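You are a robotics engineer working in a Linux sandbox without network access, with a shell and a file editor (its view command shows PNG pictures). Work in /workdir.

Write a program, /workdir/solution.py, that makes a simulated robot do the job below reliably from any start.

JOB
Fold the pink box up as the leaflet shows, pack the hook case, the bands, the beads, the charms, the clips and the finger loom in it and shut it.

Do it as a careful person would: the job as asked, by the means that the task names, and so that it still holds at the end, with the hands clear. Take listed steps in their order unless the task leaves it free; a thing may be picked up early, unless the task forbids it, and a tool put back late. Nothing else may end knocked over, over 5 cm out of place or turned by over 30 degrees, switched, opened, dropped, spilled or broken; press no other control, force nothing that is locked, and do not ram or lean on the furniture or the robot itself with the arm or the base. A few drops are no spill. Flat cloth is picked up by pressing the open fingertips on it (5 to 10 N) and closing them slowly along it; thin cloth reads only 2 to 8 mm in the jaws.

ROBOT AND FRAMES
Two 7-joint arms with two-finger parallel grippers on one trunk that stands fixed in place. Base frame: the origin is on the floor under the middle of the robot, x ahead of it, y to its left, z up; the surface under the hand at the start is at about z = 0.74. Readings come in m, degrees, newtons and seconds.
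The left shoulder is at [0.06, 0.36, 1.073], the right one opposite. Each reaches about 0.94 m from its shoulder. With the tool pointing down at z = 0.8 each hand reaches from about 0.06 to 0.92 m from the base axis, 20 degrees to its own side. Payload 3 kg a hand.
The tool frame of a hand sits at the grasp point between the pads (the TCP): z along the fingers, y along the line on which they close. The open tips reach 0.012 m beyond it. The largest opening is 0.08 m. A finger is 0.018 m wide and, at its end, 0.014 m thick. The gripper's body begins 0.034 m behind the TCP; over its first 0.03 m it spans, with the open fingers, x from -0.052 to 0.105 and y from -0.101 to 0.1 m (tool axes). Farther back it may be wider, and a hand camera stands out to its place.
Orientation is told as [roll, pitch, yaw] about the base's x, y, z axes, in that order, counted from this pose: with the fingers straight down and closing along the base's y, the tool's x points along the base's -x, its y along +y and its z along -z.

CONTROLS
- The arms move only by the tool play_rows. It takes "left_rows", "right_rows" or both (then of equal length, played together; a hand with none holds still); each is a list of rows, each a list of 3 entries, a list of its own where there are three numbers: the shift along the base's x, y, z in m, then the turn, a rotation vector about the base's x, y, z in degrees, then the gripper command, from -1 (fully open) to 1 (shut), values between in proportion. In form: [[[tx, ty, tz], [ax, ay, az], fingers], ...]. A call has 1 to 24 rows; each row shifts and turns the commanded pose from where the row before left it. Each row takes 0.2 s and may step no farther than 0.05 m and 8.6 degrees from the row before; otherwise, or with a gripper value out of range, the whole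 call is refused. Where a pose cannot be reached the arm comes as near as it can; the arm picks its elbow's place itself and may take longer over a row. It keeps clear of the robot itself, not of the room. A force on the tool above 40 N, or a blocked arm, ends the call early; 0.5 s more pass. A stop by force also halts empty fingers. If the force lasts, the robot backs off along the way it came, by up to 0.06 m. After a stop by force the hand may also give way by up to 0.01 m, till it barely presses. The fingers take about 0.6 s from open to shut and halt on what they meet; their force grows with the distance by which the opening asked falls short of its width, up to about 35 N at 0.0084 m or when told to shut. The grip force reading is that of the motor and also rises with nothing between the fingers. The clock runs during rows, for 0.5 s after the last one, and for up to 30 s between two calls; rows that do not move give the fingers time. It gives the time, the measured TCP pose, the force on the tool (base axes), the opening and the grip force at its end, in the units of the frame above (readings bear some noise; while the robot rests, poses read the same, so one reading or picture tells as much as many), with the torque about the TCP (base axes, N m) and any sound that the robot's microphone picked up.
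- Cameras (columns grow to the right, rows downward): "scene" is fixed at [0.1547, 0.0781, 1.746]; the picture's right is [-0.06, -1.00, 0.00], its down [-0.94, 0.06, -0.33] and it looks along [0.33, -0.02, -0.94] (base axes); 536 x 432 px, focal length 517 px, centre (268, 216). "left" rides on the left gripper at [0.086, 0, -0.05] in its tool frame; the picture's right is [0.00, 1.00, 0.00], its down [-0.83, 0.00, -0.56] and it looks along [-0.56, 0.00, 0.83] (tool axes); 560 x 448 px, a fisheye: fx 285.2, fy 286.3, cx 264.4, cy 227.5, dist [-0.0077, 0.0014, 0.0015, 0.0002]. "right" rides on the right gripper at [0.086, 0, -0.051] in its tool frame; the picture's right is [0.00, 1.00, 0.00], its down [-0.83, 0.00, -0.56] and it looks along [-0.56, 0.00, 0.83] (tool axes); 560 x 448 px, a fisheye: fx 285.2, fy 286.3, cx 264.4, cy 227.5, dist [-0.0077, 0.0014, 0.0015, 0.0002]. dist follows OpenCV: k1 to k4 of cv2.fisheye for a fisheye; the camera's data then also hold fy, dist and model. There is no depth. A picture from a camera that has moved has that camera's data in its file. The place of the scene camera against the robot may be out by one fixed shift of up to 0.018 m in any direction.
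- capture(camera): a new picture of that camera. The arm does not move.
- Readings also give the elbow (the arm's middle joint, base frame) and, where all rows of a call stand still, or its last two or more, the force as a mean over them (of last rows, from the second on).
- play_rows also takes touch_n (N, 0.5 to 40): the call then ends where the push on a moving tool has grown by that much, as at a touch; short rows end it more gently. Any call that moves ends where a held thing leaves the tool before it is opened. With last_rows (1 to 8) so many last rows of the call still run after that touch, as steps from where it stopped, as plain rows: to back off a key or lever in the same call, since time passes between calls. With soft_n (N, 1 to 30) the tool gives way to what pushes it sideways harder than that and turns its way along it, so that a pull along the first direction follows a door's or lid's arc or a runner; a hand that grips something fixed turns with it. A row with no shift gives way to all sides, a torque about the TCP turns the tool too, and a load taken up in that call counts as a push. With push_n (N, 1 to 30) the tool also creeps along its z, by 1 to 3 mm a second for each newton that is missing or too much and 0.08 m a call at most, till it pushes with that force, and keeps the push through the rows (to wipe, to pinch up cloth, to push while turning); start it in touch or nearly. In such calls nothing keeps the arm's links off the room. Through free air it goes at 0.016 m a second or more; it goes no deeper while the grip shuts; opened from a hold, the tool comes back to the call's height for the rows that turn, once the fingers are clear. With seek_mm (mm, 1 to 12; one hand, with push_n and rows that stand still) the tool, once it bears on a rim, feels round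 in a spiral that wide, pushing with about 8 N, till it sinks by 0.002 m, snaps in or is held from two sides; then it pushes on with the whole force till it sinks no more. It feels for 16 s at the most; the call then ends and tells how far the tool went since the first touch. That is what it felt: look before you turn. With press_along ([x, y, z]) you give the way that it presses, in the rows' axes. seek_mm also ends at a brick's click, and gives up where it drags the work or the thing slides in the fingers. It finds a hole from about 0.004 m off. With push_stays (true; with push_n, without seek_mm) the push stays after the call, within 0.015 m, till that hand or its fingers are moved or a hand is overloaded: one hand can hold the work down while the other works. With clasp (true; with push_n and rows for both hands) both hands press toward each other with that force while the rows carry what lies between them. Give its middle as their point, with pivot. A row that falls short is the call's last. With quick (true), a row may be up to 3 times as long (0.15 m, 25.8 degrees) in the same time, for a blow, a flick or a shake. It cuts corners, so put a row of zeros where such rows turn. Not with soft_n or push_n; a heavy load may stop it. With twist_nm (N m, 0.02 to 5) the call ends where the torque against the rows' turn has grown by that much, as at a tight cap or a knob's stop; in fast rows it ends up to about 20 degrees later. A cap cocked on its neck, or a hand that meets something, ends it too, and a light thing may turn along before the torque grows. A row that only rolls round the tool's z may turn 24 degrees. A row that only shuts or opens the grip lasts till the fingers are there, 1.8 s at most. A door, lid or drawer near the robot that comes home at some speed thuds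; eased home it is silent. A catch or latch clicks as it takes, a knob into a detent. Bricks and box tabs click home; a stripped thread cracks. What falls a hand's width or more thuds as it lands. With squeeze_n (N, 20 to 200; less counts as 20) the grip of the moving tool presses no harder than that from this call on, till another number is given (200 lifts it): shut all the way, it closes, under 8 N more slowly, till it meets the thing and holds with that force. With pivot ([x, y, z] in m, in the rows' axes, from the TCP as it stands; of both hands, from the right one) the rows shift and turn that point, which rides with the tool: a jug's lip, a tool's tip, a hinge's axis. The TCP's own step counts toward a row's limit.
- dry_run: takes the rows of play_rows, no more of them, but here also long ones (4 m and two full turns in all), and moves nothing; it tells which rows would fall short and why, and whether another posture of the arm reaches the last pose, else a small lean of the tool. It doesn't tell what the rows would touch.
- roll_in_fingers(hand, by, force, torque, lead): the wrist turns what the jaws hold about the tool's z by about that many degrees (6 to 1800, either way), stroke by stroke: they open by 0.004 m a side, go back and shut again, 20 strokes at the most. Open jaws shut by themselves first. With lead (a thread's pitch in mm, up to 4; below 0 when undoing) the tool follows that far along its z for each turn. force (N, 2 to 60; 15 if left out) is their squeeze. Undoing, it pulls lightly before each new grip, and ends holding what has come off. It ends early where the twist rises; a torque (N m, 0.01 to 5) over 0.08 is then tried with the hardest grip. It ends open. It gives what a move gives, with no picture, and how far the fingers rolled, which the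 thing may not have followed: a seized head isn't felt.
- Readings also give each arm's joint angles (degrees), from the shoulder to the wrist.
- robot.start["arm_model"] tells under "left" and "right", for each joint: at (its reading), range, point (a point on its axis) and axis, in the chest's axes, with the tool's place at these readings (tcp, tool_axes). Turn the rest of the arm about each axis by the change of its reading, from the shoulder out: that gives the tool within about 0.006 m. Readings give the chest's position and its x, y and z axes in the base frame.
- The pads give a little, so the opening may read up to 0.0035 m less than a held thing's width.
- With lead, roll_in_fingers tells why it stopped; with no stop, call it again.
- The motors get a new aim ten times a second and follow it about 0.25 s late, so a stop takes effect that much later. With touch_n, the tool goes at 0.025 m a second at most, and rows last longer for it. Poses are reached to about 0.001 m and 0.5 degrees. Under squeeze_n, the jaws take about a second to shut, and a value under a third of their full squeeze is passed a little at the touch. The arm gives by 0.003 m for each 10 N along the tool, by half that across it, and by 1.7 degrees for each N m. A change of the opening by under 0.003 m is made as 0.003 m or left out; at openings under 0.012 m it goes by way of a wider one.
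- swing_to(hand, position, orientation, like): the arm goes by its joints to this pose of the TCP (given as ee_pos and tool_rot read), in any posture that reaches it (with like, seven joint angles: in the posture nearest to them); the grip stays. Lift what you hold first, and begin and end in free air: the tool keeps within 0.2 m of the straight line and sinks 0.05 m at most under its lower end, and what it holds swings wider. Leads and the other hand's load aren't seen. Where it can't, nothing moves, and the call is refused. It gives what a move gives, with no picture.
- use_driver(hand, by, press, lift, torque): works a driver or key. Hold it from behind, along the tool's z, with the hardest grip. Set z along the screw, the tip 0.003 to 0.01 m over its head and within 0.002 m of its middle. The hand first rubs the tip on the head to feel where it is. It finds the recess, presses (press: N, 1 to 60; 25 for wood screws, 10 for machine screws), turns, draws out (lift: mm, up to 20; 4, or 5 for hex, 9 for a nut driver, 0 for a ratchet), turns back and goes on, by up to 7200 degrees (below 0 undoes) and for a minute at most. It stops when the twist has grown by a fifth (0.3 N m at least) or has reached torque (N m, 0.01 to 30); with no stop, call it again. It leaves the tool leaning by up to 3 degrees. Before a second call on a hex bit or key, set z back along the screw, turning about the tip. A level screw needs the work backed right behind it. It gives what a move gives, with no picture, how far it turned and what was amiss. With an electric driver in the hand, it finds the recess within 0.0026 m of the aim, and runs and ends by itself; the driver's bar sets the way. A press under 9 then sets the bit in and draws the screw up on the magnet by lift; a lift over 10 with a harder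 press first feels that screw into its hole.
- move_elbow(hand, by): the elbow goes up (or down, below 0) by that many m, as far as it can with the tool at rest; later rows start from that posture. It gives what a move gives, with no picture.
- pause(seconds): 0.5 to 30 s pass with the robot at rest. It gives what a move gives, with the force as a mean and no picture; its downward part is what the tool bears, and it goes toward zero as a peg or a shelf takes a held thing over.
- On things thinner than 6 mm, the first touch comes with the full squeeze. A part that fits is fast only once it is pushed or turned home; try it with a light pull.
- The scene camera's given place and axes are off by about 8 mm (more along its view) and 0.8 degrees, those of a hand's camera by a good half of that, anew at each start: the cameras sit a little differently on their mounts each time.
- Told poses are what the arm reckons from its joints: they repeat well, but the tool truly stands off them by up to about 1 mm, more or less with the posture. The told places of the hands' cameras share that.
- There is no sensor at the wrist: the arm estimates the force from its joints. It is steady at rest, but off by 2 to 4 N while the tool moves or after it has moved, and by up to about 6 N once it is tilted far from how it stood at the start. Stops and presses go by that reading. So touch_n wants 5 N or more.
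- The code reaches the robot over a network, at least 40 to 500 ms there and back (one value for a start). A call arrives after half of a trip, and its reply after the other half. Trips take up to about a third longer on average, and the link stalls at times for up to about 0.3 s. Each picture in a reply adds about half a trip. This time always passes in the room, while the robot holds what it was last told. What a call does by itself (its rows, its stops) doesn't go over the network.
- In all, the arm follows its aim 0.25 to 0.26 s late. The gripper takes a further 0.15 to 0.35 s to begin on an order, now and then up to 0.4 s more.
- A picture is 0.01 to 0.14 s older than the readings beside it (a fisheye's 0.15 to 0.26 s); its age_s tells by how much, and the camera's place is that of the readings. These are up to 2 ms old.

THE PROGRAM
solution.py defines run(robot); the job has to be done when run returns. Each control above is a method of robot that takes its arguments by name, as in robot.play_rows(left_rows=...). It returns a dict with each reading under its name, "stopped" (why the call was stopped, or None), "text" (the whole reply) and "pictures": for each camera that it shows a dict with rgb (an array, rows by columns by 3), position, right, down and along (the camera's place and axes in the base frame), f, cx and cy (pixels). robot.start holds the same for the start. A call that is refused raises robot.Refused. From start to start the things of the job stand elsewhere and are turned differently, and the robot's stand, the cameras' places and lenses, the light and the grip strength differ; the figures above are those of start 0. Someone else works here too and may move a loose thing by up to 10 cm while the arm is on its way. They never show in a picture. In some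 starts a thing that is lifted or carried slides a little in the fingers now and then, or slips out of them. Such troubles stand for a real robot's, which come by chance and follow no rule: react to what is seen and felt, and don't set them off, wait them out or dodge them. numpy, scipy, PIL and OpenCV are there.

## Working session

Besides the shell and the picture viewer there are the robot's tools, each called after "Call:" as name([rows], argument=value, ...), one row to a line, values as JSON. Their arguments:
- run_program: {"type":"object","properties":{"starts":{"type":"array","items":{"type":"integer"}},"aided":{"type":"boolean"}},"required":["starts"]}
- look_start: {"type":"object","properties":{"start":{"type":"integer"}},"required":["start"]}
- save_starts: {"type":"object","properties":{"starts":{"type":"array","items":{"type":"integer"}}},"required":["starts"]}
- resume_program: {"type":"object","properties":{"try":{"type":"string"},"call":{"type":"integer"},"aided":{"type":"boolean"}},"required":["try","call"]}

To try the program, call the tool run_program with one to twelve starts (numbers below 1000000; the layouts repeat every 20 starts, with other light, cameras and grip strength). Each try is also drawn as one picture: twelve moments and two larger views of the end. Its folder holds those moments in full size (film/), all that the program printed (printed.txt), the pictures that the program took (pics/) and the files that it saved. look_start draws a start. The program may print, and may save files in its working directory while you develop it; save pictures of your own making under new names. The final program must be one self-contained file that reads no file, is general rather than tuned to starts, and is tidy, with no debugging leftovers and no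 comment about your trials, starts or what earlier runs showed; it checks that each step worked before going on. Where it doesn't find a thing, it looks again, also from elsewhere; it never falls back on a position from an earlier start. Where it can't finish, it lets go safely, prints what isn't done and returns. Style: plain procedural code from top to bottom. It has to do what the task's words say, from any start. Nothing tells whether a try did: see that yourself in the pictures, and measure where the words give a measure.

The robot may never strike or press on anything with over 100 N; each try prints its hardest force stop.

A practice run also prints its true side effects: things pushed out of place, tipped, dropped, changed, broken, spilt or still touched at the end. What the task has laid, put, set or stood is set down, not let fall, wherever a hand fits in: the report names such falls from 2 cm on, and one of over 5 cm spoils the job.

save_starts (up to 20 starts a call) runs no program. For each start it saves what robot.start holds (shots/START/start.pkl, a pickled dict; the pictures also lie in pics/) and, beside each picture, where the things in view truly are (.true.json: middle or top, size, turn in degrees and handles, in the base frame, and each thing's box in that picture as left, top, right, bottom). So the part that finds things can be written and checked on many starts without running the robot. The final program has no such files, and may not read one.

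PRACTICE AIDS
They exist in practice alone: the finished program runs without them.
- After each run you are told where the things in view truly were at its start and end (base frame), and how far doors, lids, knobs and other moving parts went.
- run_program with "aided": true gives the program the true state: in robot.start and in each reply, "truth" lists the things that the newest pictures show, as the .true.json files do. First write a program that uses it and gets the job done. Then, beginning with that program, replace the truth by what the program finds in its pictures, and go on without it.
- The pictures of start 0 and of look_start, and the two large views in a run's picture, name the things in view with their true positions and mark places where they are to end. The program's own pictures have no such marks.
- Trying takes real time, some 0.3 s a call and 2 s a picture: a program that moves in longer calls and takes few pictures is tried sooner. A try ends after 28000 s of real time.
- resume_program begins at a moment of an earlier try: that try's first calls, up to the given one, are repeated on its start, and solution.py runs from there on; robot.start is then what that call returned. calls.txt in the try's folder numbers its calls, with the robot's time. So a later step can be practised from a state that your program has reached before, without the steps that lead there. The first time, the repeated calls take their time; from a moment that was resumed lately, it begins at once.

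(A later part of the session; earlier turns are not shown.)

```bash
cd /workdir; cat src/b_see.py
```

```text
# ---------------------------------------------------------------- seeing the box

def both_sides(name, parent, hinge, way, outline):
    """A panel on the far side of the blank and its mirror image on the near side."""
    return {side + name: (parent if parent in ('base', 'lid') else side + parent, (sign * hinge[0], hinge[1]),
                          (sign * way[0], way[1]), [(sign * x, y) for x, y in outline][::sign])
            for side, sign in (('far ', 1), ('near ', -1))}


def symmetric(half):
    return half + [(-x, y) for x, y in half[::-1]]


# name: parent, a point of its crease, the way out from the crease, outline (anticlockwise, flat, mm)
PANELS = {
    'base': (None, None, None, symmetric([(81.4, -71.6), (81.4, 71.6)])),
    **both_sides('side', 'base', (81.4, 0), (1, 0), [(81.4, -68.4), (128.5, -68.4), (128.5, 68.4), (81.4, 68.4)]),
    **both_sides('front ear', 'side', (0, -68.4), (0, -1),
                 [(84.8, -68.4), (84.8, -129.1), (116.4, -129.1), (126.6, -108.8), (126.6, -68.4)]),
    **both_sides('back ear', 'side', (0, 68.4), (0, 1),
                 [(126.6, 68.4), (126.6, 101.7), (116.4, 122), (84.8, 122), (84.8, 68.4)]),
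    'front wall': ('base', (0, -71.6), (0, -1), symmetric([(81.4, -118.8), (81.4, -71.6)])),
    'wall top': ('front wall', (0, -118.8), (0, -1), symmetric([(78.6, -125.7), (78.6, -118.8)])),
    'inner wall': ('wall top', (0, -125.7), (0, -1),
                   symmetric([(27, -171.3), (29, -174.3), (60, -174.3), (62, -171.3), (75.8, -171.3), (78.7, -125.7)])),
    'back wall': ('base', (0, 71.6), (0, 1), symmetric([(81.4, 71.6), (81.4, 118.4)])),
    'lid': ('back wall', (0, 118.4), (0, 1), symmetric([(78.4, 118.4), (78.4, 251.6)])),
    **both_sides('wing', 'lid', (77.2, 0), (1, 0),
                 [(77.2, 123.4), (92, 130), (104.3, 144.7), (115.8, 166.7), (115.8, 229.2), (77.2, 244.6)]),
    'flap': ('lid', (0, 251.6), (0, 1), symmetric([(72.3, 251.6), (60.5, 289.7)])),
}


def rim_points(outline):
    """Points every few mm round a panel, and the ways out from it there."""
    points, ways = [], []
    for a, b in zip(np.array(outline, float), np.roll(outline, -1, 0)):
        length = np.linalg.norm(b - a)
        for part in np.linspace(0, 1, int(length / 4) + 2)[1:-1]:
            points.append([*(a + part * (b - a)), 1.5])
            ways.append([(b[1] - a[1]) / length, (a[0] - b[0]) / length, 0])
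    return np.array(points), np.array(ways)


RIMS = {name: rim_points(panel[3]) for name, panel in PANELS.items()}


def photograph(arm):
    return prepare(S['robot'].capture(camera=arm)['pictures'][arm], arm)


def prepare(picture, arm):
    rgb = cv2.GaussianBlur(np.float32(picture['rgb']), (0, 0), 0.7)
    rows, columns = np.mgrid[:rgb.shape[0], :rgb.shape[1]]
    u, v = (columns - picture['cx']) / picture['f'], (rows - picture['cy']) / picture['fy']
    clear = (np.hypot(u, v) < 1.02) & (v < 0.52) & ((v < 0.24) | (np.abs(u) < 0.25))
    return dict(arm=arm, rgb=rgb, pink=rgb @ np.float32([1, -2, 1]), bright=rgb.sum(2) + 30, clear=np.float32(clear),
                place=np.array(picture['position']) * 1000,
                axes=np.array([picture[k] for k in ('right', 'down', 'along')]), dist=picture['dist'],
                focal=np.array([picture['f'], picture['fy']]), centre=np.array([picture['cx'], picture['cy']]))


def camera_pose(view):
    """The camera's place and axes, with what is known of how it sits on its mount."""
    mount = S['mount'][view['arm']]
    return view['place'] + mount[:3] @ view['axes'], Rotation.from_rotvec(mount[3:], degrees=True).as_matrix() @ view['axes']


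def project(view, points):
    place, axes = camera_pose(view)
    rays = (points - place) @ axes.T
    across = np.linalg.norm(rays[..., :2], axis=-1) + 1e-9
    angle = np.arctan2(across, rays[..., 2])
    bent = angle * (1 + sum(k * angle ** (2 * i + 2) for i, k in enumerate(view['dist'])))
    return view['centre'] + view['focal'] * rays[..., :2] * (bent / across)[..., None]


def sample(image, pixels):
    """An image's values at a rows-by-columns array of pixel positions."""
    return cv2.remap(np.float32(image), np.float32(pixels), None, cv2.INTER_LINEAR)


def in_view(view, pixels):
    return sample(view['clear'], pixels) > 0.99


def placings(pose, angles):
    """For each panel, the turn and shift that take its flat outline to where it is in the room."""
    placed = {'base': (Rz(pose[2]) @ S['flip'], np.array([pose[0], pose[1], TABLE]))}
    for name, (parent, hinge, way, _) in list(PANELS.items())[1:]:
        fold = Rotation.from_rotvec(np.array([way[1], -way[0], 0]) * float(angles.get(name, 0)), degrees=True).as_matrix()
        turn, shift = placed[parent]
        placed[name] = turn @ fold, shift + turn @ (np.eye(3) - fold) @ [*hinge, 1.5]
    return placed


def rim_in_room(view, placed, names=PANELS):
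    """The rims of these panels on the faces turned to the camera, with the ways out from them and along them."""
    rims = []
    for name in names:
        turn, shift = placed[name]
        points, out = RIMS[name][0] @ turn.T + shift, RIMS[name][1] @ turn.T
        points += 1.5 * np.sign((view['place'] - points) @ turn[:, 2])[:, None] * turn[:, 2]
        rims.append([points, out, np.cross(turn[:, 2], out)])
    return np.concatenate(rims, axis=1)


def silhouette(view, placed, names=PANELS):
    mask = np.zeros(view['pink'].shape, np.uint8)
    for name in names:
        cv2.fillConvexPoly(mask, cv2.convexHull(np.int32(project(view, rim_in_room(view, placed, [name])[0]) * 8)), 1, shift=3)
    return cv2.morphologyEx(mask, cv2.MORPH_CLOSE, np.ones((7, 7)))


def rim_in_picture(view, rim):
    """The rim's pixels, its outward normals there, and how many pixels a mm of the panel covers along them."""
    pixels = project(view, rim[0])
    out, along = project(view, rim[0] + rim[1]) - pixels, project(view, rim[0] + rim[2]) - pixels
    normals = along[:, ::-1] * [1, -1] / (np.linalg.norm(along, axis=1, keepdims=True) + 1e-9)
    scale = np.sum(out * normals, 1)
    return pixels, normals * np.sign(scale)[:, None], np.abs(scale)


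def find_steps(view, pixels, normals, reach):
    """Along each normal, the place within reach where pink ends, and whether there is one."""
    offsets = np.arange(-reach - 3, reach + 3.1, 0.5)
    line = pixels[:, None] + offsets[:, None] * normals[:, None]
    profile, bright = sample(view['pink'], line), sample(view['bright'], line)
    fall = profile[:, :-4] - profile[:, 4:]
    best = 4 + np.argmax((fall * (1 - 0.5 * (offsets[2:-2] / (reach + 1)) ** 2))[:, 4:-4], 1)
    at = np.arange(len(pixels))
    weights = np.maximum(np.stack([fall[at, best + k] for k in range(-3, 4)], 1) - 0.4 * fall[at, best][:, None], 1e-6)
    middle = offsets[best + 2] + 0.5 * (weights @ np.arange(-3, 4)) / weights.sum(1)
    inside, outside = profile[at, best - 3], profile[at, best + 7]
    good = (inside > 0.05 * bright[at, best - 3]) & (outside < 0.5 * inside) & in_view(view, line).all(1)
    return pixels + middle[:, None] * normals, good


def fit_box(views, pose, angles, free=(), reaches=(8, 4, 2), calibrate=False):
    """Fit the box's pose, the free angles and, if asked, the cameras' mounts to the box's outline in the pictures.

    Returns the pose, the angles and the share of the outline in view that was found where they put it."""
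    def unpack(x):
        if calibrate:
            S['mount'] = {'left': x[-12:-6], 'right': x[-6:]}
        return placings(x[:3], {**angles, **dict(zip(free, x[3:]))})

    def misses(x):
        placed = unpack(x)
        parts = [np.sum((project(view, rim_in_room(view, placed)[0][good]) - found[good]) * normals[good], 1)
                 for view, (found, good, normals, _) in zip(views, marks)]
        return np.concatenate(parts + [(x - guess) / spread])

    guess = np.array([*pose, *(angles[name] for name in free), *([0] * 12 if calibrate else [])], float)
    spread = np.array([100, 100, 50] + [10] * len(free) + ([4, 4, 4, 0.5, 0.5, 0.5] * 2 if calibrate else []))
    x = np.concatenate([guess[:-12], S['mount']['left'], S['mount']['right']]) if calibrate else guess
    for reach in reaches:
        placed, marks = unpack(x), []
        for view in views:
            pixels, normals, scale = rim_in_picture(view, rim_in_room(view, placed))
            found, good = find_steps(view, pixels, normals, reach)
            beyond = (pixels + 2.5 * normals)[:, None]
            usable = (scale > 0.25) & (in_view(view, beyond) & (sample(silhouette(view, placed), beyond) < 0.1))[:, 0]
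            marks.append((found, good & usable, normals, usable))
        x = least_squares(misses, x, loss='cauchy', f_scale=reach / 4, max_nfev=8, ftol=1e-4).x
    close = np.sum(np.abs(misses(x)[:-len(x)]) < 1.5)
    S['dbg'] = marks, misses(x)[:-len(x)]  #DEV
    return x[:3], {**angles, **dict(zip(free, x[3:]))}, close / max(sum(mark[3].sum() for mark in marks), 30)


def borne_by(name):
    """A panel and all that hang on it."""
    return [name] + [each for child, panel in PANELS.items() if panel[0] == name for each in borne_by(child)]


def free_rim(name):
    """Which points of a panel's rim lie on a cut edge and not on a crease."""
    creases = [PANELS[each][1:3] for each in PANELS if each != 'base' and name in (each, PANELS[each][0])]
    return np.all([np.abs((RIMS[name][0][:, :2] - hinge) @ way) > 1 for hinge, way in creases], 0)


def search_angle(views, pose, angles, name, choices):
    """The angle at which a panel and those it bears cover the pink best, with their cut edges along edges in the pictures."""
    names = borne_by(name)
    free = np.concatenate([free_rim(each) for each in names])
    scores = np.zeros(len(choices))
    for view in views:
        rest = silhouette(view, placings(pose, angles), [each for each in PANELS if each not in names])
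        worth = (is_pink(view['rgb']) * 2 - 1) * view['clear'] * (1 - rest)
        for number, angle in enumerate(choices):
            placed = placings(pose, {**angles, name: angle})
            rim = rim_in_room(view, placed, names)[:, free]
            pixels, normals, _ = rim_in_picture(view, rim)
            line = pixels[:, None] + np.array([-1.5, 1.5])[:, None] * normals[:, None]
            change = np.diff(np.log(sample(view['rgb'], line) + 10), axis=1)[:, 0]
            edge = np.clip((np.abs(change[:, 1]) + 2 * np.maximum(change[:, 1] - change[:, 0], 0)) / 0.2, 0, 1)
            length = np.linalg.norm(project(view, rim[0] + rim[2]) - pixels, axis=1) * in_view(view, line).all(1)
            scores[number] += (edge - 0.2) @ length + worth[silhouette(view, placed, names) > 0].sum() / 25
    S['scores'] = scores  #DEV
    return float(choices[np.argmax(scores)])


GRID = 2.0
PLAN = np.stack([*np.meshgrid(np.arange(100, 950, GRID), np.arange(-750, 750, GRID), indexing='ij')], -1)


def from_above(views, z, plan=PLAN):
    """The pictures laid out on a level plane, each spot taken from the camera that sees it most steeply."""
    points = np.dstack([plan, np.full(plan.shape[:2], TABLE + z)])
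    rgb, steepest = np.zeros(points.shape, np.float32), np.zeros(plan.shape[:2])
    for view in views:
        pixels = project(view, points)
        steep = in_view(view, pixels) * (view['place'][2] - TABLE) / np.linalg.norm(points - view['place'], axis=2)
        better = steep > steepest
        rgb[better], steepest[better] = sample(view['rgb'], pixels)[better], steep[better]
    return rgb


def is_pink(rgb):
    red, green, blue = np.moveaxis(rgb, -1, 0)
    return (red + blue - 2 * green > 0.065 * (red + green + blue + 30)) & (red > 0.95 * blue) & (red > 1.1 * green)


def guess_box(views, angles, yaws):
    """The box's rough pose, from the largest pink patch on the table."""
    pink = cv2.morphologyEx(np.uint8(is_pink(from_above(views, 3))), cv2.MORPH_OPEN, np.ones((5, 5)))
    count, labels, stats, _ = cv2.connectedComponentsWithStats(cv2.morphologyEx(pink, cv2.MORPH_CLOSE, np.ones((7, 7))))
    if count < 2:
        return None
    patch = np.pad(np.float32(labels == 1 + np.argmax(stats[1:, 4]))[::2, ::2], 80)
    best = (0, None)
    for yaw in yaws:
        stencil = np.zeros((161, 161), np.float32)
        for name, (turn, shift) in placings([0, 0, yaw], angles).items():
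            corners = (RIMS[name][0] @ turn.T + shift)[:, 1::-1] / (2 * GRID) + 80
            cv2.fillConvexPoly(stencil, cv2.convexHull(np.int32(np.round(corners))), 1)
        _, overlap, _, (column, row) = cv2.minMaxLoc(cv2.matchTemplate(patch, stencil, cv2.TM_CCORR))
        if overlap / stencil.sum() > best[0]:
            best = overlap / stencil.sum(), np.array([*(PLAN[0, 0] + np.array([row, column]) * 2 * GRID), yaw])
    return best[1]


# ---------------------------------------------------------------- seeing the table and the things

def step_map(views, contrast):
    """How much the colour changes along x at each spot of the table, by that measure. Also tells where it was seen."""
    total, count = np.zeros(PLAN.shape[:2]), np.zeros(PLAN.shape[:2])
    for view in views:
        rgb = from_above([view], 0)
        near, far = rgb[:-4] + 10, rgb[4:] + 10
        seen = (near[..., 0] > 10) & (far[..., 0] > 10) & ~is_pink(near) & ~is_pink(far)
        seen &= np.linalg.norm(PLAN[2:-2] - view['place'][:2], axis=2) < 1.7 * (view['place'][2] - TABLE)
        total[2:-2] += seen * contrast(np.log(far / near))
        count[2:-2] += seen
    return np.float32(total / np.maximum(count, 1)), np.float32(count > 0)


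def sheared(image, yaw):
    """A map of the table with lines of that yaw made level; rows tell where they cross y = 0."""
    x = PLAN[..., 0] - np.tan(np.radians(yaw)) * PLAN[..., 1]
    return sample(image, (np.dstack([PLAN[..., 1], x]) - PLAN[0, 0, ::-1]) / GRID)


def find_leaflet(views, beyond):
    """The two ends of the leaflet's foot: a straight border, farther than that x, with white behind it."""
    steps, _ = step_map(views, lambda change: np.clip(change[..., :2].mean(-1) / 0.25, -0.5, 1))
    best = (0.3, None)
    for yaw in range(-30, 31):
        along = cv2.blur(sheared(steps, yaw), (int(420 * cos(yaw) / GRID), 1), borderType=cv2.BORDER_CONSTANT)
        x = PLAN[..., 0] - np.tan(np.radians(yaw)) * PLAN[..., 1]
        at = np.unravel_index(np.argmax(along * (x > beyond)), x.shape)
        if along[at] > best[0]:
            best = along[at], [x[at], PLAN[at][1]] + np.outer([-210, 210], [-sin(yaw), cos(yaw)])
    S['q'] = best[0]  #DEV
    return best[1]


def find_table_edge(views, before):
    """The table's front edge: the last long straight border short of that x. Returns its x at y = 0 and its slope."""
    steps, seen = step_map(views, lambda change: np.clip(np.abs(change).max(-1) / 0.15, 0, 1))
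    steps, seen = steps * (np.abs(PLAN[..., 1]) < 500), seen * (np.abs(PLAN[..., 1]) < 500)
    yaws, rows = np.arange(-12, 12.1, 0.5), np.sum(PLAN[:, 0, 0] < before)
    shares = np.array([sheared(steps, yaw).sum(1) / np.maximum(sheared(seen, yaw).sum(1), 200) for yaw in yaws])[:, :rows]
    last = np.nonzero(shares.max(0) > 0.8 * shares.max())[0][-1]
    shares[:, :max(last - 5, 0)] = 0
    turn, row = np.unravel_index(np.argmax(shares), shares.shape)
    S['q'] = shares.max()  #DEV
    return PLAN[row, 0, 0], -np.tan(np.radians(yaws[turn]))


def disc(radius, *heights):
    return np.array([[radius * cos(a), radius * sin(a), z] for a in range(0, 360, 10) for z in heights])


def block(length, width, *heights):
    return np.array([[x * length / 2, y * width / 2, z] for x in (-1, 1) for y in (-1, 1) for z in heights])


# hue: the range of its colour in degrees; shape: the coloured part; grip: the width between the jaws
THINGS = {
    'hook case': dict(hue=(196, 235), shape=block(100, 20, 0, 17), grip=20, length=100),
    'finger loom': dict(hue=(80, 145), shape=np.vstack([block(52, 26, 0, 7), block(28, 4, 23)]), grip=26, length=52),
    'clips': dict(hue=(150, 196), shape=disc(16, 17), grip=36, length=36),
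    'bands': dict(hue=(80, 145), shape=disc(21.5, 14, 21), grip=43, length=43),
    'beads': dict(hue=(10, 38), shape=disc(21.5, 14, 21), grip=43, length=43),
    'charms': dict(hue=(250, 305), shape=disc(21.5, 14, 21), grip=43, length=43),
}
COMPASS = disc(1, 0)[:, :2]


def onto_plane(view, pixels, z):
    place, axes = camera_pose(view)
    flat = (pixels - view['centre']) / view['focal']
    bent = angle = np.linalg.norm(flat, axis=-1, keepdims=True) + 1e-9
    for _ in range(3):
        angle = bent / (1 + sum(k * angle ** (2 * i + 2) for i, k in enumerate(view['dist'])))
    rays = np.concatenate([flat / bent * np.sin(angle), np.cos(angle)], -1) @ axes
    return place[:2] + rays[..., :2] * (TABLE + z - place[2]) / np.minimum(rays[..., 2:], -1e-3)


def fit_thing(view, shape, outline, floor):
    """The pose at which a shape has that outline in the picture, and by how many mm it is off."""
    place, top = camera_pose(view)[0], floor + shape[:, 2].max()
    points = onto_plane(view, outline, top)
    extent = (points @ COMPASS.T).max(0)

    def misses(x):
        body = shape @ Rz(x[2]).T + [x[0], x[1], TABLE + floor] - place
        shadow = place[:2] + body[:, :2] * (TABLE + top - place[2]) / body[:, 2:]
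        return np.append((shadow @ COMPASS.T).max(0) + x[3] - extent, 2 * x[3])

    middle, (a, b), yaw = cv2.minAreaRect(np.float32(points))
    fit = least_squares(misses, [*middle, yaw + 90 * (b > a), 0], max_nfev=10)
    return fit.x[:3], np.sqrt(np.mean(fit.fun ** 2))


def colour_outlines(view, name, least):
    """The outlines of the patches that have a thing's hue, at that saturation or more."""
    hue, strength, value = cv2.split(cv2.cvtColor(view['rgb'], cv2.COLOR_RGB2HSV))
    low, high = THINGS[name]['hue']
    mask = np.uint8((hue > low) & (hue < high) & (strength > least) & (value > 25))
    patches = cv2.findContours(cv2.morphologyEx(mask, cv2.MORPH_CLOSE, np.ones((3, 3))), cv2.RETR_EXTERNAL, cv2.CHAIN_APPROX_SIMPLE)[0]
    return [patch for patch in patches if cv2.contourArea(cv2.convexHull(patch)) > 80]


def floors_at(name, spot):
    """The heights on which a thing may lie there: the table, the tray's floor or another thing in the tray."""
    if 'inner wall' not in S['angles'] or np.abs(to_box([*spot, TABLE])).max() > 82:
        return [0]
    return [3] if name in S['packed'] else [3, 22]


def find_thing(views, name):
    """A thing's x, y, yaw and the height it lies on, from the picture that shows it best, or None."""
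    thing, best = THINGS[name], (np.inf, None)
    for view in views:
        for least in (0.2, 0.3, 0.45):
            for outline in colour_outlines(view, name, least):
                outline = np.float32(cv2.convexHull(outline))
                if not in_view(view, outline + [[-3, -3], [3, 3], [3, -3], [-3, 3]]).all():
                    continue
                middle, size, _ = cv2.minAreaRect(np.float32(onto_plane(view, outline[:, 0], 20)))
                for floor in floors_at(name, middle) if abs(max(size) / thing['length'] - 1) < 0.3 else []:
                    pose, error = fit_thing(view, thing['shape'], outline[:, 0], floor)
                    distance = np.linalg.norm([*pose[:2], TABLE] - view['place'])
                    if error < 1.2 + distance / 400 and on_table(pose) and distance < 550:
                        best = min(best, ((error + 0.5) * distance, (*pose, floor)))
    return None if best[1] is None else np.array(best[1])


def on_table(spot, margin=0.0):
    return S['edge'][0] + S['edge'][1] * spot[1] + margin < spot[0] < 900 and abs(spot[1]) < 680


def clutter_map(views):
    """For each spot of the table, the share of its surroundings that is not plain."""
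    busy, seen = np.zeros(PLAN.shape[:2], np.float32), np.zeros(PLAN.shape[:2], np.uint8)
    for view in views:
        light = np.log(from_above([view], 0).sum(2) + 30)
        near = np.linalg.norm(PLAN - view['place'][:2], axis=2) < 1.3 * (view['place'][2] - TABLE)
        inside = cv2.erode(np.uint8((light > 3.5) & near), np.ones((5, 5)))
        busy = np.maximum(busy, inside * (cv2.morphologyEx(light, cv2.MORPH_GRADIENT, np.ones((3, 3))) > 0.22))
        seen |= inside
    return cv2.blur(np.float32(np.maximum(busy, 1 - seen)), (55, 55))


# ---------------------------------------------------------------- looking

SWINGS = {'side': np.arange(0, 121, 2), 'ear': np.arange(-20, 125, 2), 'wall': np.arange(0, 95, 2),
          'top': np.arange(0, 95, 3), 'wing': np.arange(0, 131, 2), 'flap': np.arange(0, 121, 2),
          'lid': np.arange(0, 101, 2)}


def over(x, y, z, turn):
    return np.array([x, y, z], float), Rz(turn), 80


def pictures(**goals):
    travel(**goals)
    return [photograph(S['arm'][hand]) for hand in goals]


def fit_folds(views, pose, moved):
    pose, angles, _ = fit_box(views, pose, S['angles'], reaches=(12, 6, 3))
    for name in moved:
        angles[name] = search_angle(views, pose, angles, name, SWINGS[name.split()[-1]])
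    return fit_box(views, pose, angles, [name for name in moved if 'ear' not in name.split()], (5, 2))


def locate(views, moved=()):
    """Bring the box's pose, and the angles of the panels that were moved, up to date. Tells whether that worked."""
    fit = fit_folds(views, S['pose'], moved)
    elsewhere = guess_box(views, fit[1], S['pose'][2] + np.arange(-45, 46, 3)) if fit[2] < 0.75 else None
    if elsewhere is not None:
        fit = max(fit, fit_folds(views, elsewhere, moved), key=lambda each: each[2])
    seen(*fit, moved)  #DEV
    if fit[2] < 0.5:
        return False
    S['pose'], S['angles'] = fit[:2]
    set_frame(*S['pose'], S['mirror'])
    return True


def note_things(views):
    for name in THINGS:
        found = find_thing(views, name)
        if found is not None:
            S['things'][name] = found


def look(*moved):
    """Look at the box from both ends, if need be from elsewhere too."""
    keep_elbows_out()
    for x, z in ((0, 190), (-50, 250), (-100, 210)):
        views = attempt(pictures, front=over(x, -150, z, 90), lid=over(x, 200, z, -90))
        if views and locate(views, moved):
            note_things(views)
            return views
    raise Trouble('the box cannot be made out')


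def search_for(name):
    """Look for a thing near where it was, then all over the table."""
    spots = [(x, y) for x in (470, 380, 560) for y in (400, -370, 130, -130)]
    if name in S['things']:
        last = S['things'][name][:2]
        spots = [last + [-40, 60], last + [-90, -60]] + sorted(spots, key=lambda spot: np.linalg.norm(last - spot))
    for x, y in spots:
        x, y, _ = to_box([np.clip(x, 330, S['leaflet'][:, 0].min() - 40), y, 0])
        hand = 'lid' if y > 0 else 'front'
        retire(other(hand))
        found = find_thing(pictures(**{hand: over(x, y, 210, 0)}), name)
        if found is not None:
            S['things'][name] = found
            return
    raise Trouble(f'the {name} cannot be found')


def working_distance(wanted, to_leaflet, overhanging):
    """How far out to lay the card: its near edge well on the table, or else well over the table's edge."""
    x = min(max(S['edge'][0] + 150, wanted), S['leaflet'][:, 0].min() - to_leaflet)
    return x if x > S['edge'][0] + overhanging + 30 else min(x, S['edge'][0] + overhanging)


def survey():
    """Find the blank, the leaflet, the table's edge and the things, and how the cameras sit on their mounts."""
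    set_frame(420, 0, 0, 1)
    swing_elbow_out('left', [0.5, 0.2, 0.98])
    swing_elbow_out('right', [0.5, -0.2, 0.98])
    views = []
    for x, y, z, turn in ((0, 170, 230, 0), (0, 200, 250, 90), (-20, 420, 250, 90), (50, 420, 230, 0), (-30, 170, 270, 45)):
        views += pictures(lid=over(x, y, z, -turn), front=over(x, -y, z, turn))
        pose = guess_box(views, {}, range(-180, 180, 3)) if len(views) >= 8 else None
        if pose is not None:
            pose, _, share = fit_box(views, pose, {}, reaches=(14, 8, 4, 2), calibrate=True)
            if share > 0.7:
                break
    else:
        raise Trouble('the blank cannot be found')
    S['pose'] = np.array([*pose[:2], (pose[2] + 90) % 180 - 90])
    S['leaflet'], S['edge'] = find_leaflet(views, pose[0] + 80), find_table_edge(views, pose[0])
    if S['leaflet'] is None:
        raise Trouble('the leaflet cannot be found')
    S['clutter'] = clutter_map(views)
    mirror = 1 if cos(pose[2]) > 0 else -1
    S['place'] = np.array([working_distance(430, 190, 115), -35 * mirror, 0])
    set_frame(*S['place'], mirror)
    note_things(views)
    for name in THINGS:
        if name not in S['things']:
            search_for(name)
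```

```bash
cd /workdir; cat src/c_fold.py
```

```text
# ---------------------------------------------------------------- folding

# at: the crease; way: outward from it; roll, lean: the folding hand's; pin: the other hand's x, y and lean
FAR_SIDE = dict(name='far side', at=(81.4, 0), way=0, width=47.1, hand='front', roll=0, lean=24, pin=(-55, 0, -25))
NEAR_SIDE = dict(name='near side', at=(-81.4, 0), way=180, width=47.1, hand='lid', roll=180, lean=15, pin=(35, 0, 22))
FAR_WING = dict(name='far wing', at=(77.2, 198), way=0, width=38.6, hand='lid', roll=0, lean=24, pin=(-55, 198, -25))
NEAR_WING = dict(name='near wing', at=(-77.2, 198), way=180, width=38.6, hand='lid', roll=180, lean=18, pin=(45, 172, 22))
FRONT = dict(name='front wall', at=(0, -71.6), way=-90, width=99.7, hand='front', roll=180, lean=12)
FLAP = dict(name='flap', at=(0, 251.6), way=90, width=38.1, hand='lid', roll=180, lean=28)
STRIDE = 20.0


def panel_pose(panel, contact, corner, tilt):
    """The pose that brings a point of the fingers to a point given from the panel's crease (x outward)."""
    way = Rz(panel['way'])
    tip = np.array([*panel['at'], 1.5]) + way @ (np.asarray(contact) - tilt @ np.asarray(corner))
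    return tip, way @ tilt @ Rz(panel['roll']), STRIDE


def edge_pose(panel, angle, lean, roll, yaw, finger, depth, squeeze):
    """One finger's outer corner on the upper rim of the panel's edge, depth mm above the finger's end."""
    across = finger * (STRIDE / 2 + 14)
    contact = Ry(-angle) @ [panel['width'] - squeeze, across, 1.5]
    return panel_pose(panel, contact, [-9, across, depth], Ry(lean) @ Rx(roll) @ Rz(yaw))


def push_pose(panel, angle, lean, depth=9.0, squeeze=0.0):
    """Both fingers against the outside of the panel when it stands at that angle."""
    if angle + lean < 90:
        contact, corner = [panel['width'] - squeeze, 0, -1.5], [-9, 0, depth]
    else:
        contact, corner = [panel['width'] - depth, 0, -1.5 - 18 * max(sin(angle + lean - 180), 0)], [-9, 0, 0]
    return panel_pose(panel, Ry(-angle) @ contact, corner, Ry(lean))


def sweep(first, last, each=8.0):
    return np.linspace(first, last, int(abs(last - first) / each) + 2)


def catch_edge(panel, deeper):
    """Get the fingers below a flat panel's edge: one drags the edge up, the other steps down beside it."""
    hand, out = panel['hand'], Rz(panel['way'])[:, 0]
    up = np.degrees(7.0 / panel['width'])
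    lean = -max(up, 6)
    start = edge_pose(panel, 0, -5, -1, 6, 1, 4, -5)
    travel(**{hand: shifted(start, [0, 0, 7])})
    free = force(hand)[2]
    move(step=2.5, **{hand: [start]})
    sink = [0, 0, max(force(hand)[2] - free - 3, 0) / 2 - np.clip(where(hand)[0][2] - 0.6, 0, 3) - deeper]
    move(**{hand: [shifted(start, sink)]})
    free, squeeze = force(hand) @ out, 7.0
    for _ in range(4):
        move(step=3, **{hand: [shifted(edge_pose(panel, 0, -5, -1, 6, 1, 4, squeeze), sink)]})
        push = force(hand) @ out - free
        if push > 10:
            break
        squeeze += (13 - push) / 2
    lift = 0.0
    for _ in range(3):
        move(step=2, turn=3, **{hand: [shifted(edge_pose(panel, up, lean, -1, 6, 1, 4, squeeze), [0, 0, lift])]})
        off = where(hand)[0] - edge_pose(panel, up, lean, -1, 6, 1, 4, 0)[0]
        push = force(hand) @ out - free
        if push < 2.5:
            return None
        if push > 9 and off[2] > -0.5:
            break
        squeeze += max(12 - push, 0) / 2
        lift += max(0.7 - off[2], 0)
    found = dict(panel, at=tuple(panel['at'] + (off @ out) * out[:2]))
    squeeze += off @ out
    roll = np.degrees((5.3 + off[2]) / (STRIDE + 28))
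    steps = [edge_pose(found, up, lean, roll, 6, 1, 4, squeeze), edge_pose(found, up, lean, roll, 0, 1, 4, squeeze),
             edge_pose(found, up, lean, roll, -6, -1, 10.1 + off[2], squeeze),
             edge_pose(found, up * 1.6, 0, 0, -6, -1, 10.1 + off[2], squeeze), push_pose(found, up * 2.4, 5, 7, squeeze)]
    move(step=2.5, turn=4, **{hand: [shifted(pose, [0, 0, lift]) for pose in steps]})
    return found if force(hand) @ out - free > 4 else None


def raise_edge(panel, angle):
    """Bring a flat panel up to that angle, the hand leaning out more as it goes. Notes where the card has slid."""
    hand, lean = panel['hand'], panel['lean']
    for deeper in (0, 1):
        found = catch_edge(panel, deeper)
        if found:
            first = np.degrees(21 / panel['width'])
            move(step=7, **{hand: [push_pose(found, a, np.interp(a, [30, 100], [5, lean]), 7, 3)
                                   for a in sweep(first, angle)]})
            resync(S['arm'][hand])
            return found
        move(step=6, **{hand: [shifted(aimed(hand), Rz(panel['way']) @ [20, 0, 0])]})
    raise Trouble(f"the {panel['name']} would not come up from the table")


def ease_off(panels, angle, leans):
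    """Let the panels spring back under the fingers."""
    back = sweep(angle, 0.45 * angle, 14)
    move(step=14, **{p['hand']: [push_pose(p, a, lean, 9, -3) for a in back] + [push_pose(p, back[-1], lean, 9, -14)]
                     for p, lean in zip(panels, leans)})


def pin_beside(panel):
    """Pin the card next to a side or a wing with the hand that is not to fold it."""
    x, y, lean = panel['pin']
    retire(panel['hand'])
    hold_down(other(panel['hand']), x, y, Ry(lean))


def start_side(panel):
    pin_beside(panel)
    raise_edge(panel, 105)
    ease_off([panel], 105, [panel['lean']])


def squeeze_sides(angle):
    """Bend both sides well past upright, each hand backing the other."""
    travel(**{p['hand']: push_pose(p, 45, 0, 9, -10) for p in (FAR_SIDE, NEAR_SIDE)})
    move(step=7, **{p['hand']: [push_pose(p, a, np.interp(a, [75, 120], [0, lean])) for a in sweep(45, angle)]
                    for p, lean in ((FAR_SIDE, 30), (NEAR_SIDE, 16))})
    wait(6)
    ease_off([FAR_SIDE, NEAR_SIDE], angle, [30, 16])


def straighten_sides():
    sides = FAR_SIDE, NEAR_SIDE
    travel(**{p['hand']: push_pose(p, 70, 12, 9, -8) for p in sides})
    move(step=6, **{p['hand']: [push_pose(p, a, 12) for a in (72, 83, 95, 95)] + [push_pose(p, 72, 12)] for p in sides})


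def ear_pose(side, end, angle, reach=41.0, gap=30.0):
    """The outer fingertip low against the outside of an ear that is folded in by that angle."""
    along = np.array([-side * sin(angle), end * cos(angle), 0])
    outward = np.array([side * cos(angle), end * sin(angle), 0])
    clear = 1.5 + np.abs(outward) @ [7, 9, 0]
    finger = np.array([side * 84.0, end * 68.4, np.interp(angle, [0, 90], [9, 16])]) + reach * along + clear * outward
    tilt = Ry(side * np.interp(angle, [70, 120, 160], [11, 0, -9]))
    return finger - tilt @ [side * (gap / 2 + 7), 0, 0], tilt @ Rz(-end * 90), gap


def fold_ears(end, sides, angle):
    """Fold ears at the front (end -1) or the back (end 1) while the other hand pins the card."""
    hand = 'front' if end < 0 else 'lid'
    hold_down(other(hand), 0, -end * 150, Rx(end * 10) @ Rz(end * 90), 22)
    for side in sides:
        travel(**{hand: ear_pose(side, end, -20)})
        move(step=12, **{hand: [ear_pose(side, end, a) for a in sweep(-20, angle, 12)]})
        wait(2.5)
        move(step=16, **{hand: [ear_pose(side, end, a) for a in sweep(angle, 0.4 * angle, 18)]})


def wall_top(front):
    """Where the front wall's upper crease is (y, z) when the wall stands at that angle."""
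    return -71.6 - 47.2 * cos(front), 1.5 + 47.2 * sin(front)


def over_pose(found, front, total, lean):
    """Both fingers on the inner wall, a little above the wall's top."""
    y, z = wall_top(front)
    rest = dict(found, at=(0, y + found['at'][1] + 71.6), width=51.2)
    return shifted(push_pose(rest, total, lean, 20), [0, 0, z - 1.5])


def raise_front():
    """Raise the front wall and bend its top over the ears."""
    hold_down('lid', 0, 30, Rx(-8) @ Rz(-90), 24, 40)
    found = raise_edge(FRONT, 80)
    move(step=7, front=[over_pose(found, 78, 78, 15)])
    move(step=7, front=[over_pose(found, np.interp(a, [78, 110], [78, 90]), a, np.interp(a, [78, 130, 165], [15, 25, 15]))
                        for a in sweep(85, 166)])
    wait(2)
    move(step=12, front=[over_pose(found, *at, 20) for at in ((78, 140), (66, 116), (54, 92), (42, 75))])


def roll_pose(hinge, angle, reach, lean, gap):
    """Jaws across the front wall, the inner fingertip on a panel that points at that angle from its hinge (y, z)."""
    along, outward = np.array([0, -cos(angle), sin(angle)]), np.array([0, -sin(angle), -cos(angle)])
    across = Rx(lean)[:, 1]
    pad = np.array([0, *hinge]) + reach * along + (1.5 + max(-14 * across @ outward, 0)) * outward
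    return pad - gap / 2 * across, Rx(lean), gap


def clamp_pose(z, lean, gap):
    """The outer fingertip against the upright front wall, the inner one at height z."""
    across = Rx(lean)[:, 1]
    return np.array([0, -73.5, z - gap * across[2]]) + gap / 2 * across, Rx(lean), gap


def rock_home():
    """Bear down on the pinched wall and rock the hand, so that the pads walk the tabs down into their slots."""
    free = force('front')[2]

    def bearing(newtons):
        return shifted(aimed('front'), [0, 0, (force('front')[2] - free - newtons) / 2.8])

    for angle in (0, 4, 6, 6, 7, 7, 7, 7):
        tip, tilt, _ = bearing(24)
        move(step=2, turn=2, front=[(tip, Ry(a) @ tilt, 0) for a in (angle, -angle, 0)])
        if 'click' in S['heard']:
            break
    move(step=3, front=[bearing(0)])


def roll_front():
    """Sweep the inner wall down over the front ears, pressing close to its crease, and pinch it upright."""
    hold_down('lid', 0, 165, Rx(-8) @ Rz(-90), 14)
    front = S['angles']['front wall']
    total = front + S['angles']['wall top'] + S['angles'].get('inner wall', 0)
    path = [roll_pose(wall_top(wall), a, np.interp(a, [100, 160], [35, 24]), 30, 43)
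            for wall, a in np.linspace((front - 4, total - 3), (87.5, 160), 12)]
    travel(front=shifted(path[0], [0, -10, 0]), z=110)
    move(step=7, front=path)
    move(step=2, turn=2, front=[roll_pose(wall_top(90), *at, 43) for at in ((168, 24, 30), (176, 26, 30), (184, 29, 30), (192, 32, 28))]
         + [clamp_pose(36, 14, 40), clamp_pose(31, 8, 39)])
    wait(2)
    move(step=2, front=[clamp_pose(*at) for at in ((24, 2, 38), (16, 0, 34), (10, 0, 30))])
    for z, squeeze in (9.5, 20), (12, 30), (12, 35):
        resync(S['arm']['front'])
        move(step=1.5, front=[clamp_pose(z, 0, gap) for gap in (25, 20, 15)])
        move(step=1, options=dict(squeeze_n=squeeze), front=[(*clamp_pose(z, 0, 10)[:2], 0)])
        grip('front', 0)
        if opening('front') < 11:
            rock_home()
        grip('front', max(opening('front') + 8, 25))
        if 'click' in S['heard']:
            break


def lock_front():
    """Press on the wall's top, so that the tabs click into their slots."""
    top = np.array([0, -65, 56.0]), Rz(90), 60
    travel(front=top)
    move(step=3, options=dict(touch_n=28), front=[raised(top, 38)])


def attempt(action, *args, **named):
    """Do something that may fail. The next look tells how far it got."""
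    try:
        return action(*args, **named)
    except Trouble as trouble:
        print(f'Trying again: {trouble}.')
        move(step=3.5, **{hand: [shifted(aimed(hand), [0, 0, 15])] for hand in S['arm']})
        return None


def tries(what, count=4):
    """Counts the tries at a step, and gives up after the last."""
    yield from range(count)
    raise Trouble(what)


def fold_sides():
    for panel in (FAR_SIDE, NEAR_SIDE):
        for _ in tries(f"the {panel['name']} is not raised"):
            if np.any(np.abs(S['pose'] - S['place']) > [25, 30, 8]):
                place_blank()
            clear_way()
            attempt(start_side, panel)
            look('far side', 'near side')
            if S['angles'][panel['name']] > 35:
                break
    for again in tries('the sides do not stay up'):
        attempt(squeeze_sides, 153 + 4 * again)
        S['angles'].update({'far side': 87, 'near side': 87})
        look('far side', 'near side')
        if min(S['angles']['far side'], S['angles']['near side']) > 78:
            break


def fold_all_ears():
    for end, name, angle in ((1, ' back ear', 162), (-1, ' front ear', 146)):
        ears = {1: 'far' + name, -1: 'near' + name}
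        left = list(ears)
        for again in tries(f'a{name} is not folded in'):
            attempt(fold_ears, end, left, angle + 4 * again)
            look('far side', 'near side', *ears.values())
            left = [side for side in ears if S['angles'][ears[side]] < 74]
            if not left:
                break
    for _ in tries('the sides are not upright'):
        attempt(straighten_sides)
        look('far side', 'near side')
        if min(S['angles']['far side'], S['angles']['near side']) > 81:
            break


def fold_front():
    for _ in tries('the front wall is not raised'):
        clear_way()
        attempt(raise_front)
        S['angles'].update({'front wall': 50, 'wall top': 31})
        look('front wall', 'wall top')
        if S['angles']['front wall'] > 35 and S['angles']['wall top'] > 12:
            break
    S['heard'] = ''
    for _ in tries('the tabs have not clicked home'):
        attempt(roll_front)
        attempt(lock_front)
        if 'click' in S['heard']:
            break
        S['angles'].update({'front wall': 53, 'wall top': 53, 'inner wall': 58})
        look('inner wall', 'wall top', 'front wall')
    S['angles'].update({name: 90 for name in PANELS if 'front' in name or 'side' in name}, **{'wall top': 88, 'inner wall': 92})
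    look('far back ear', 'near back ear')
```

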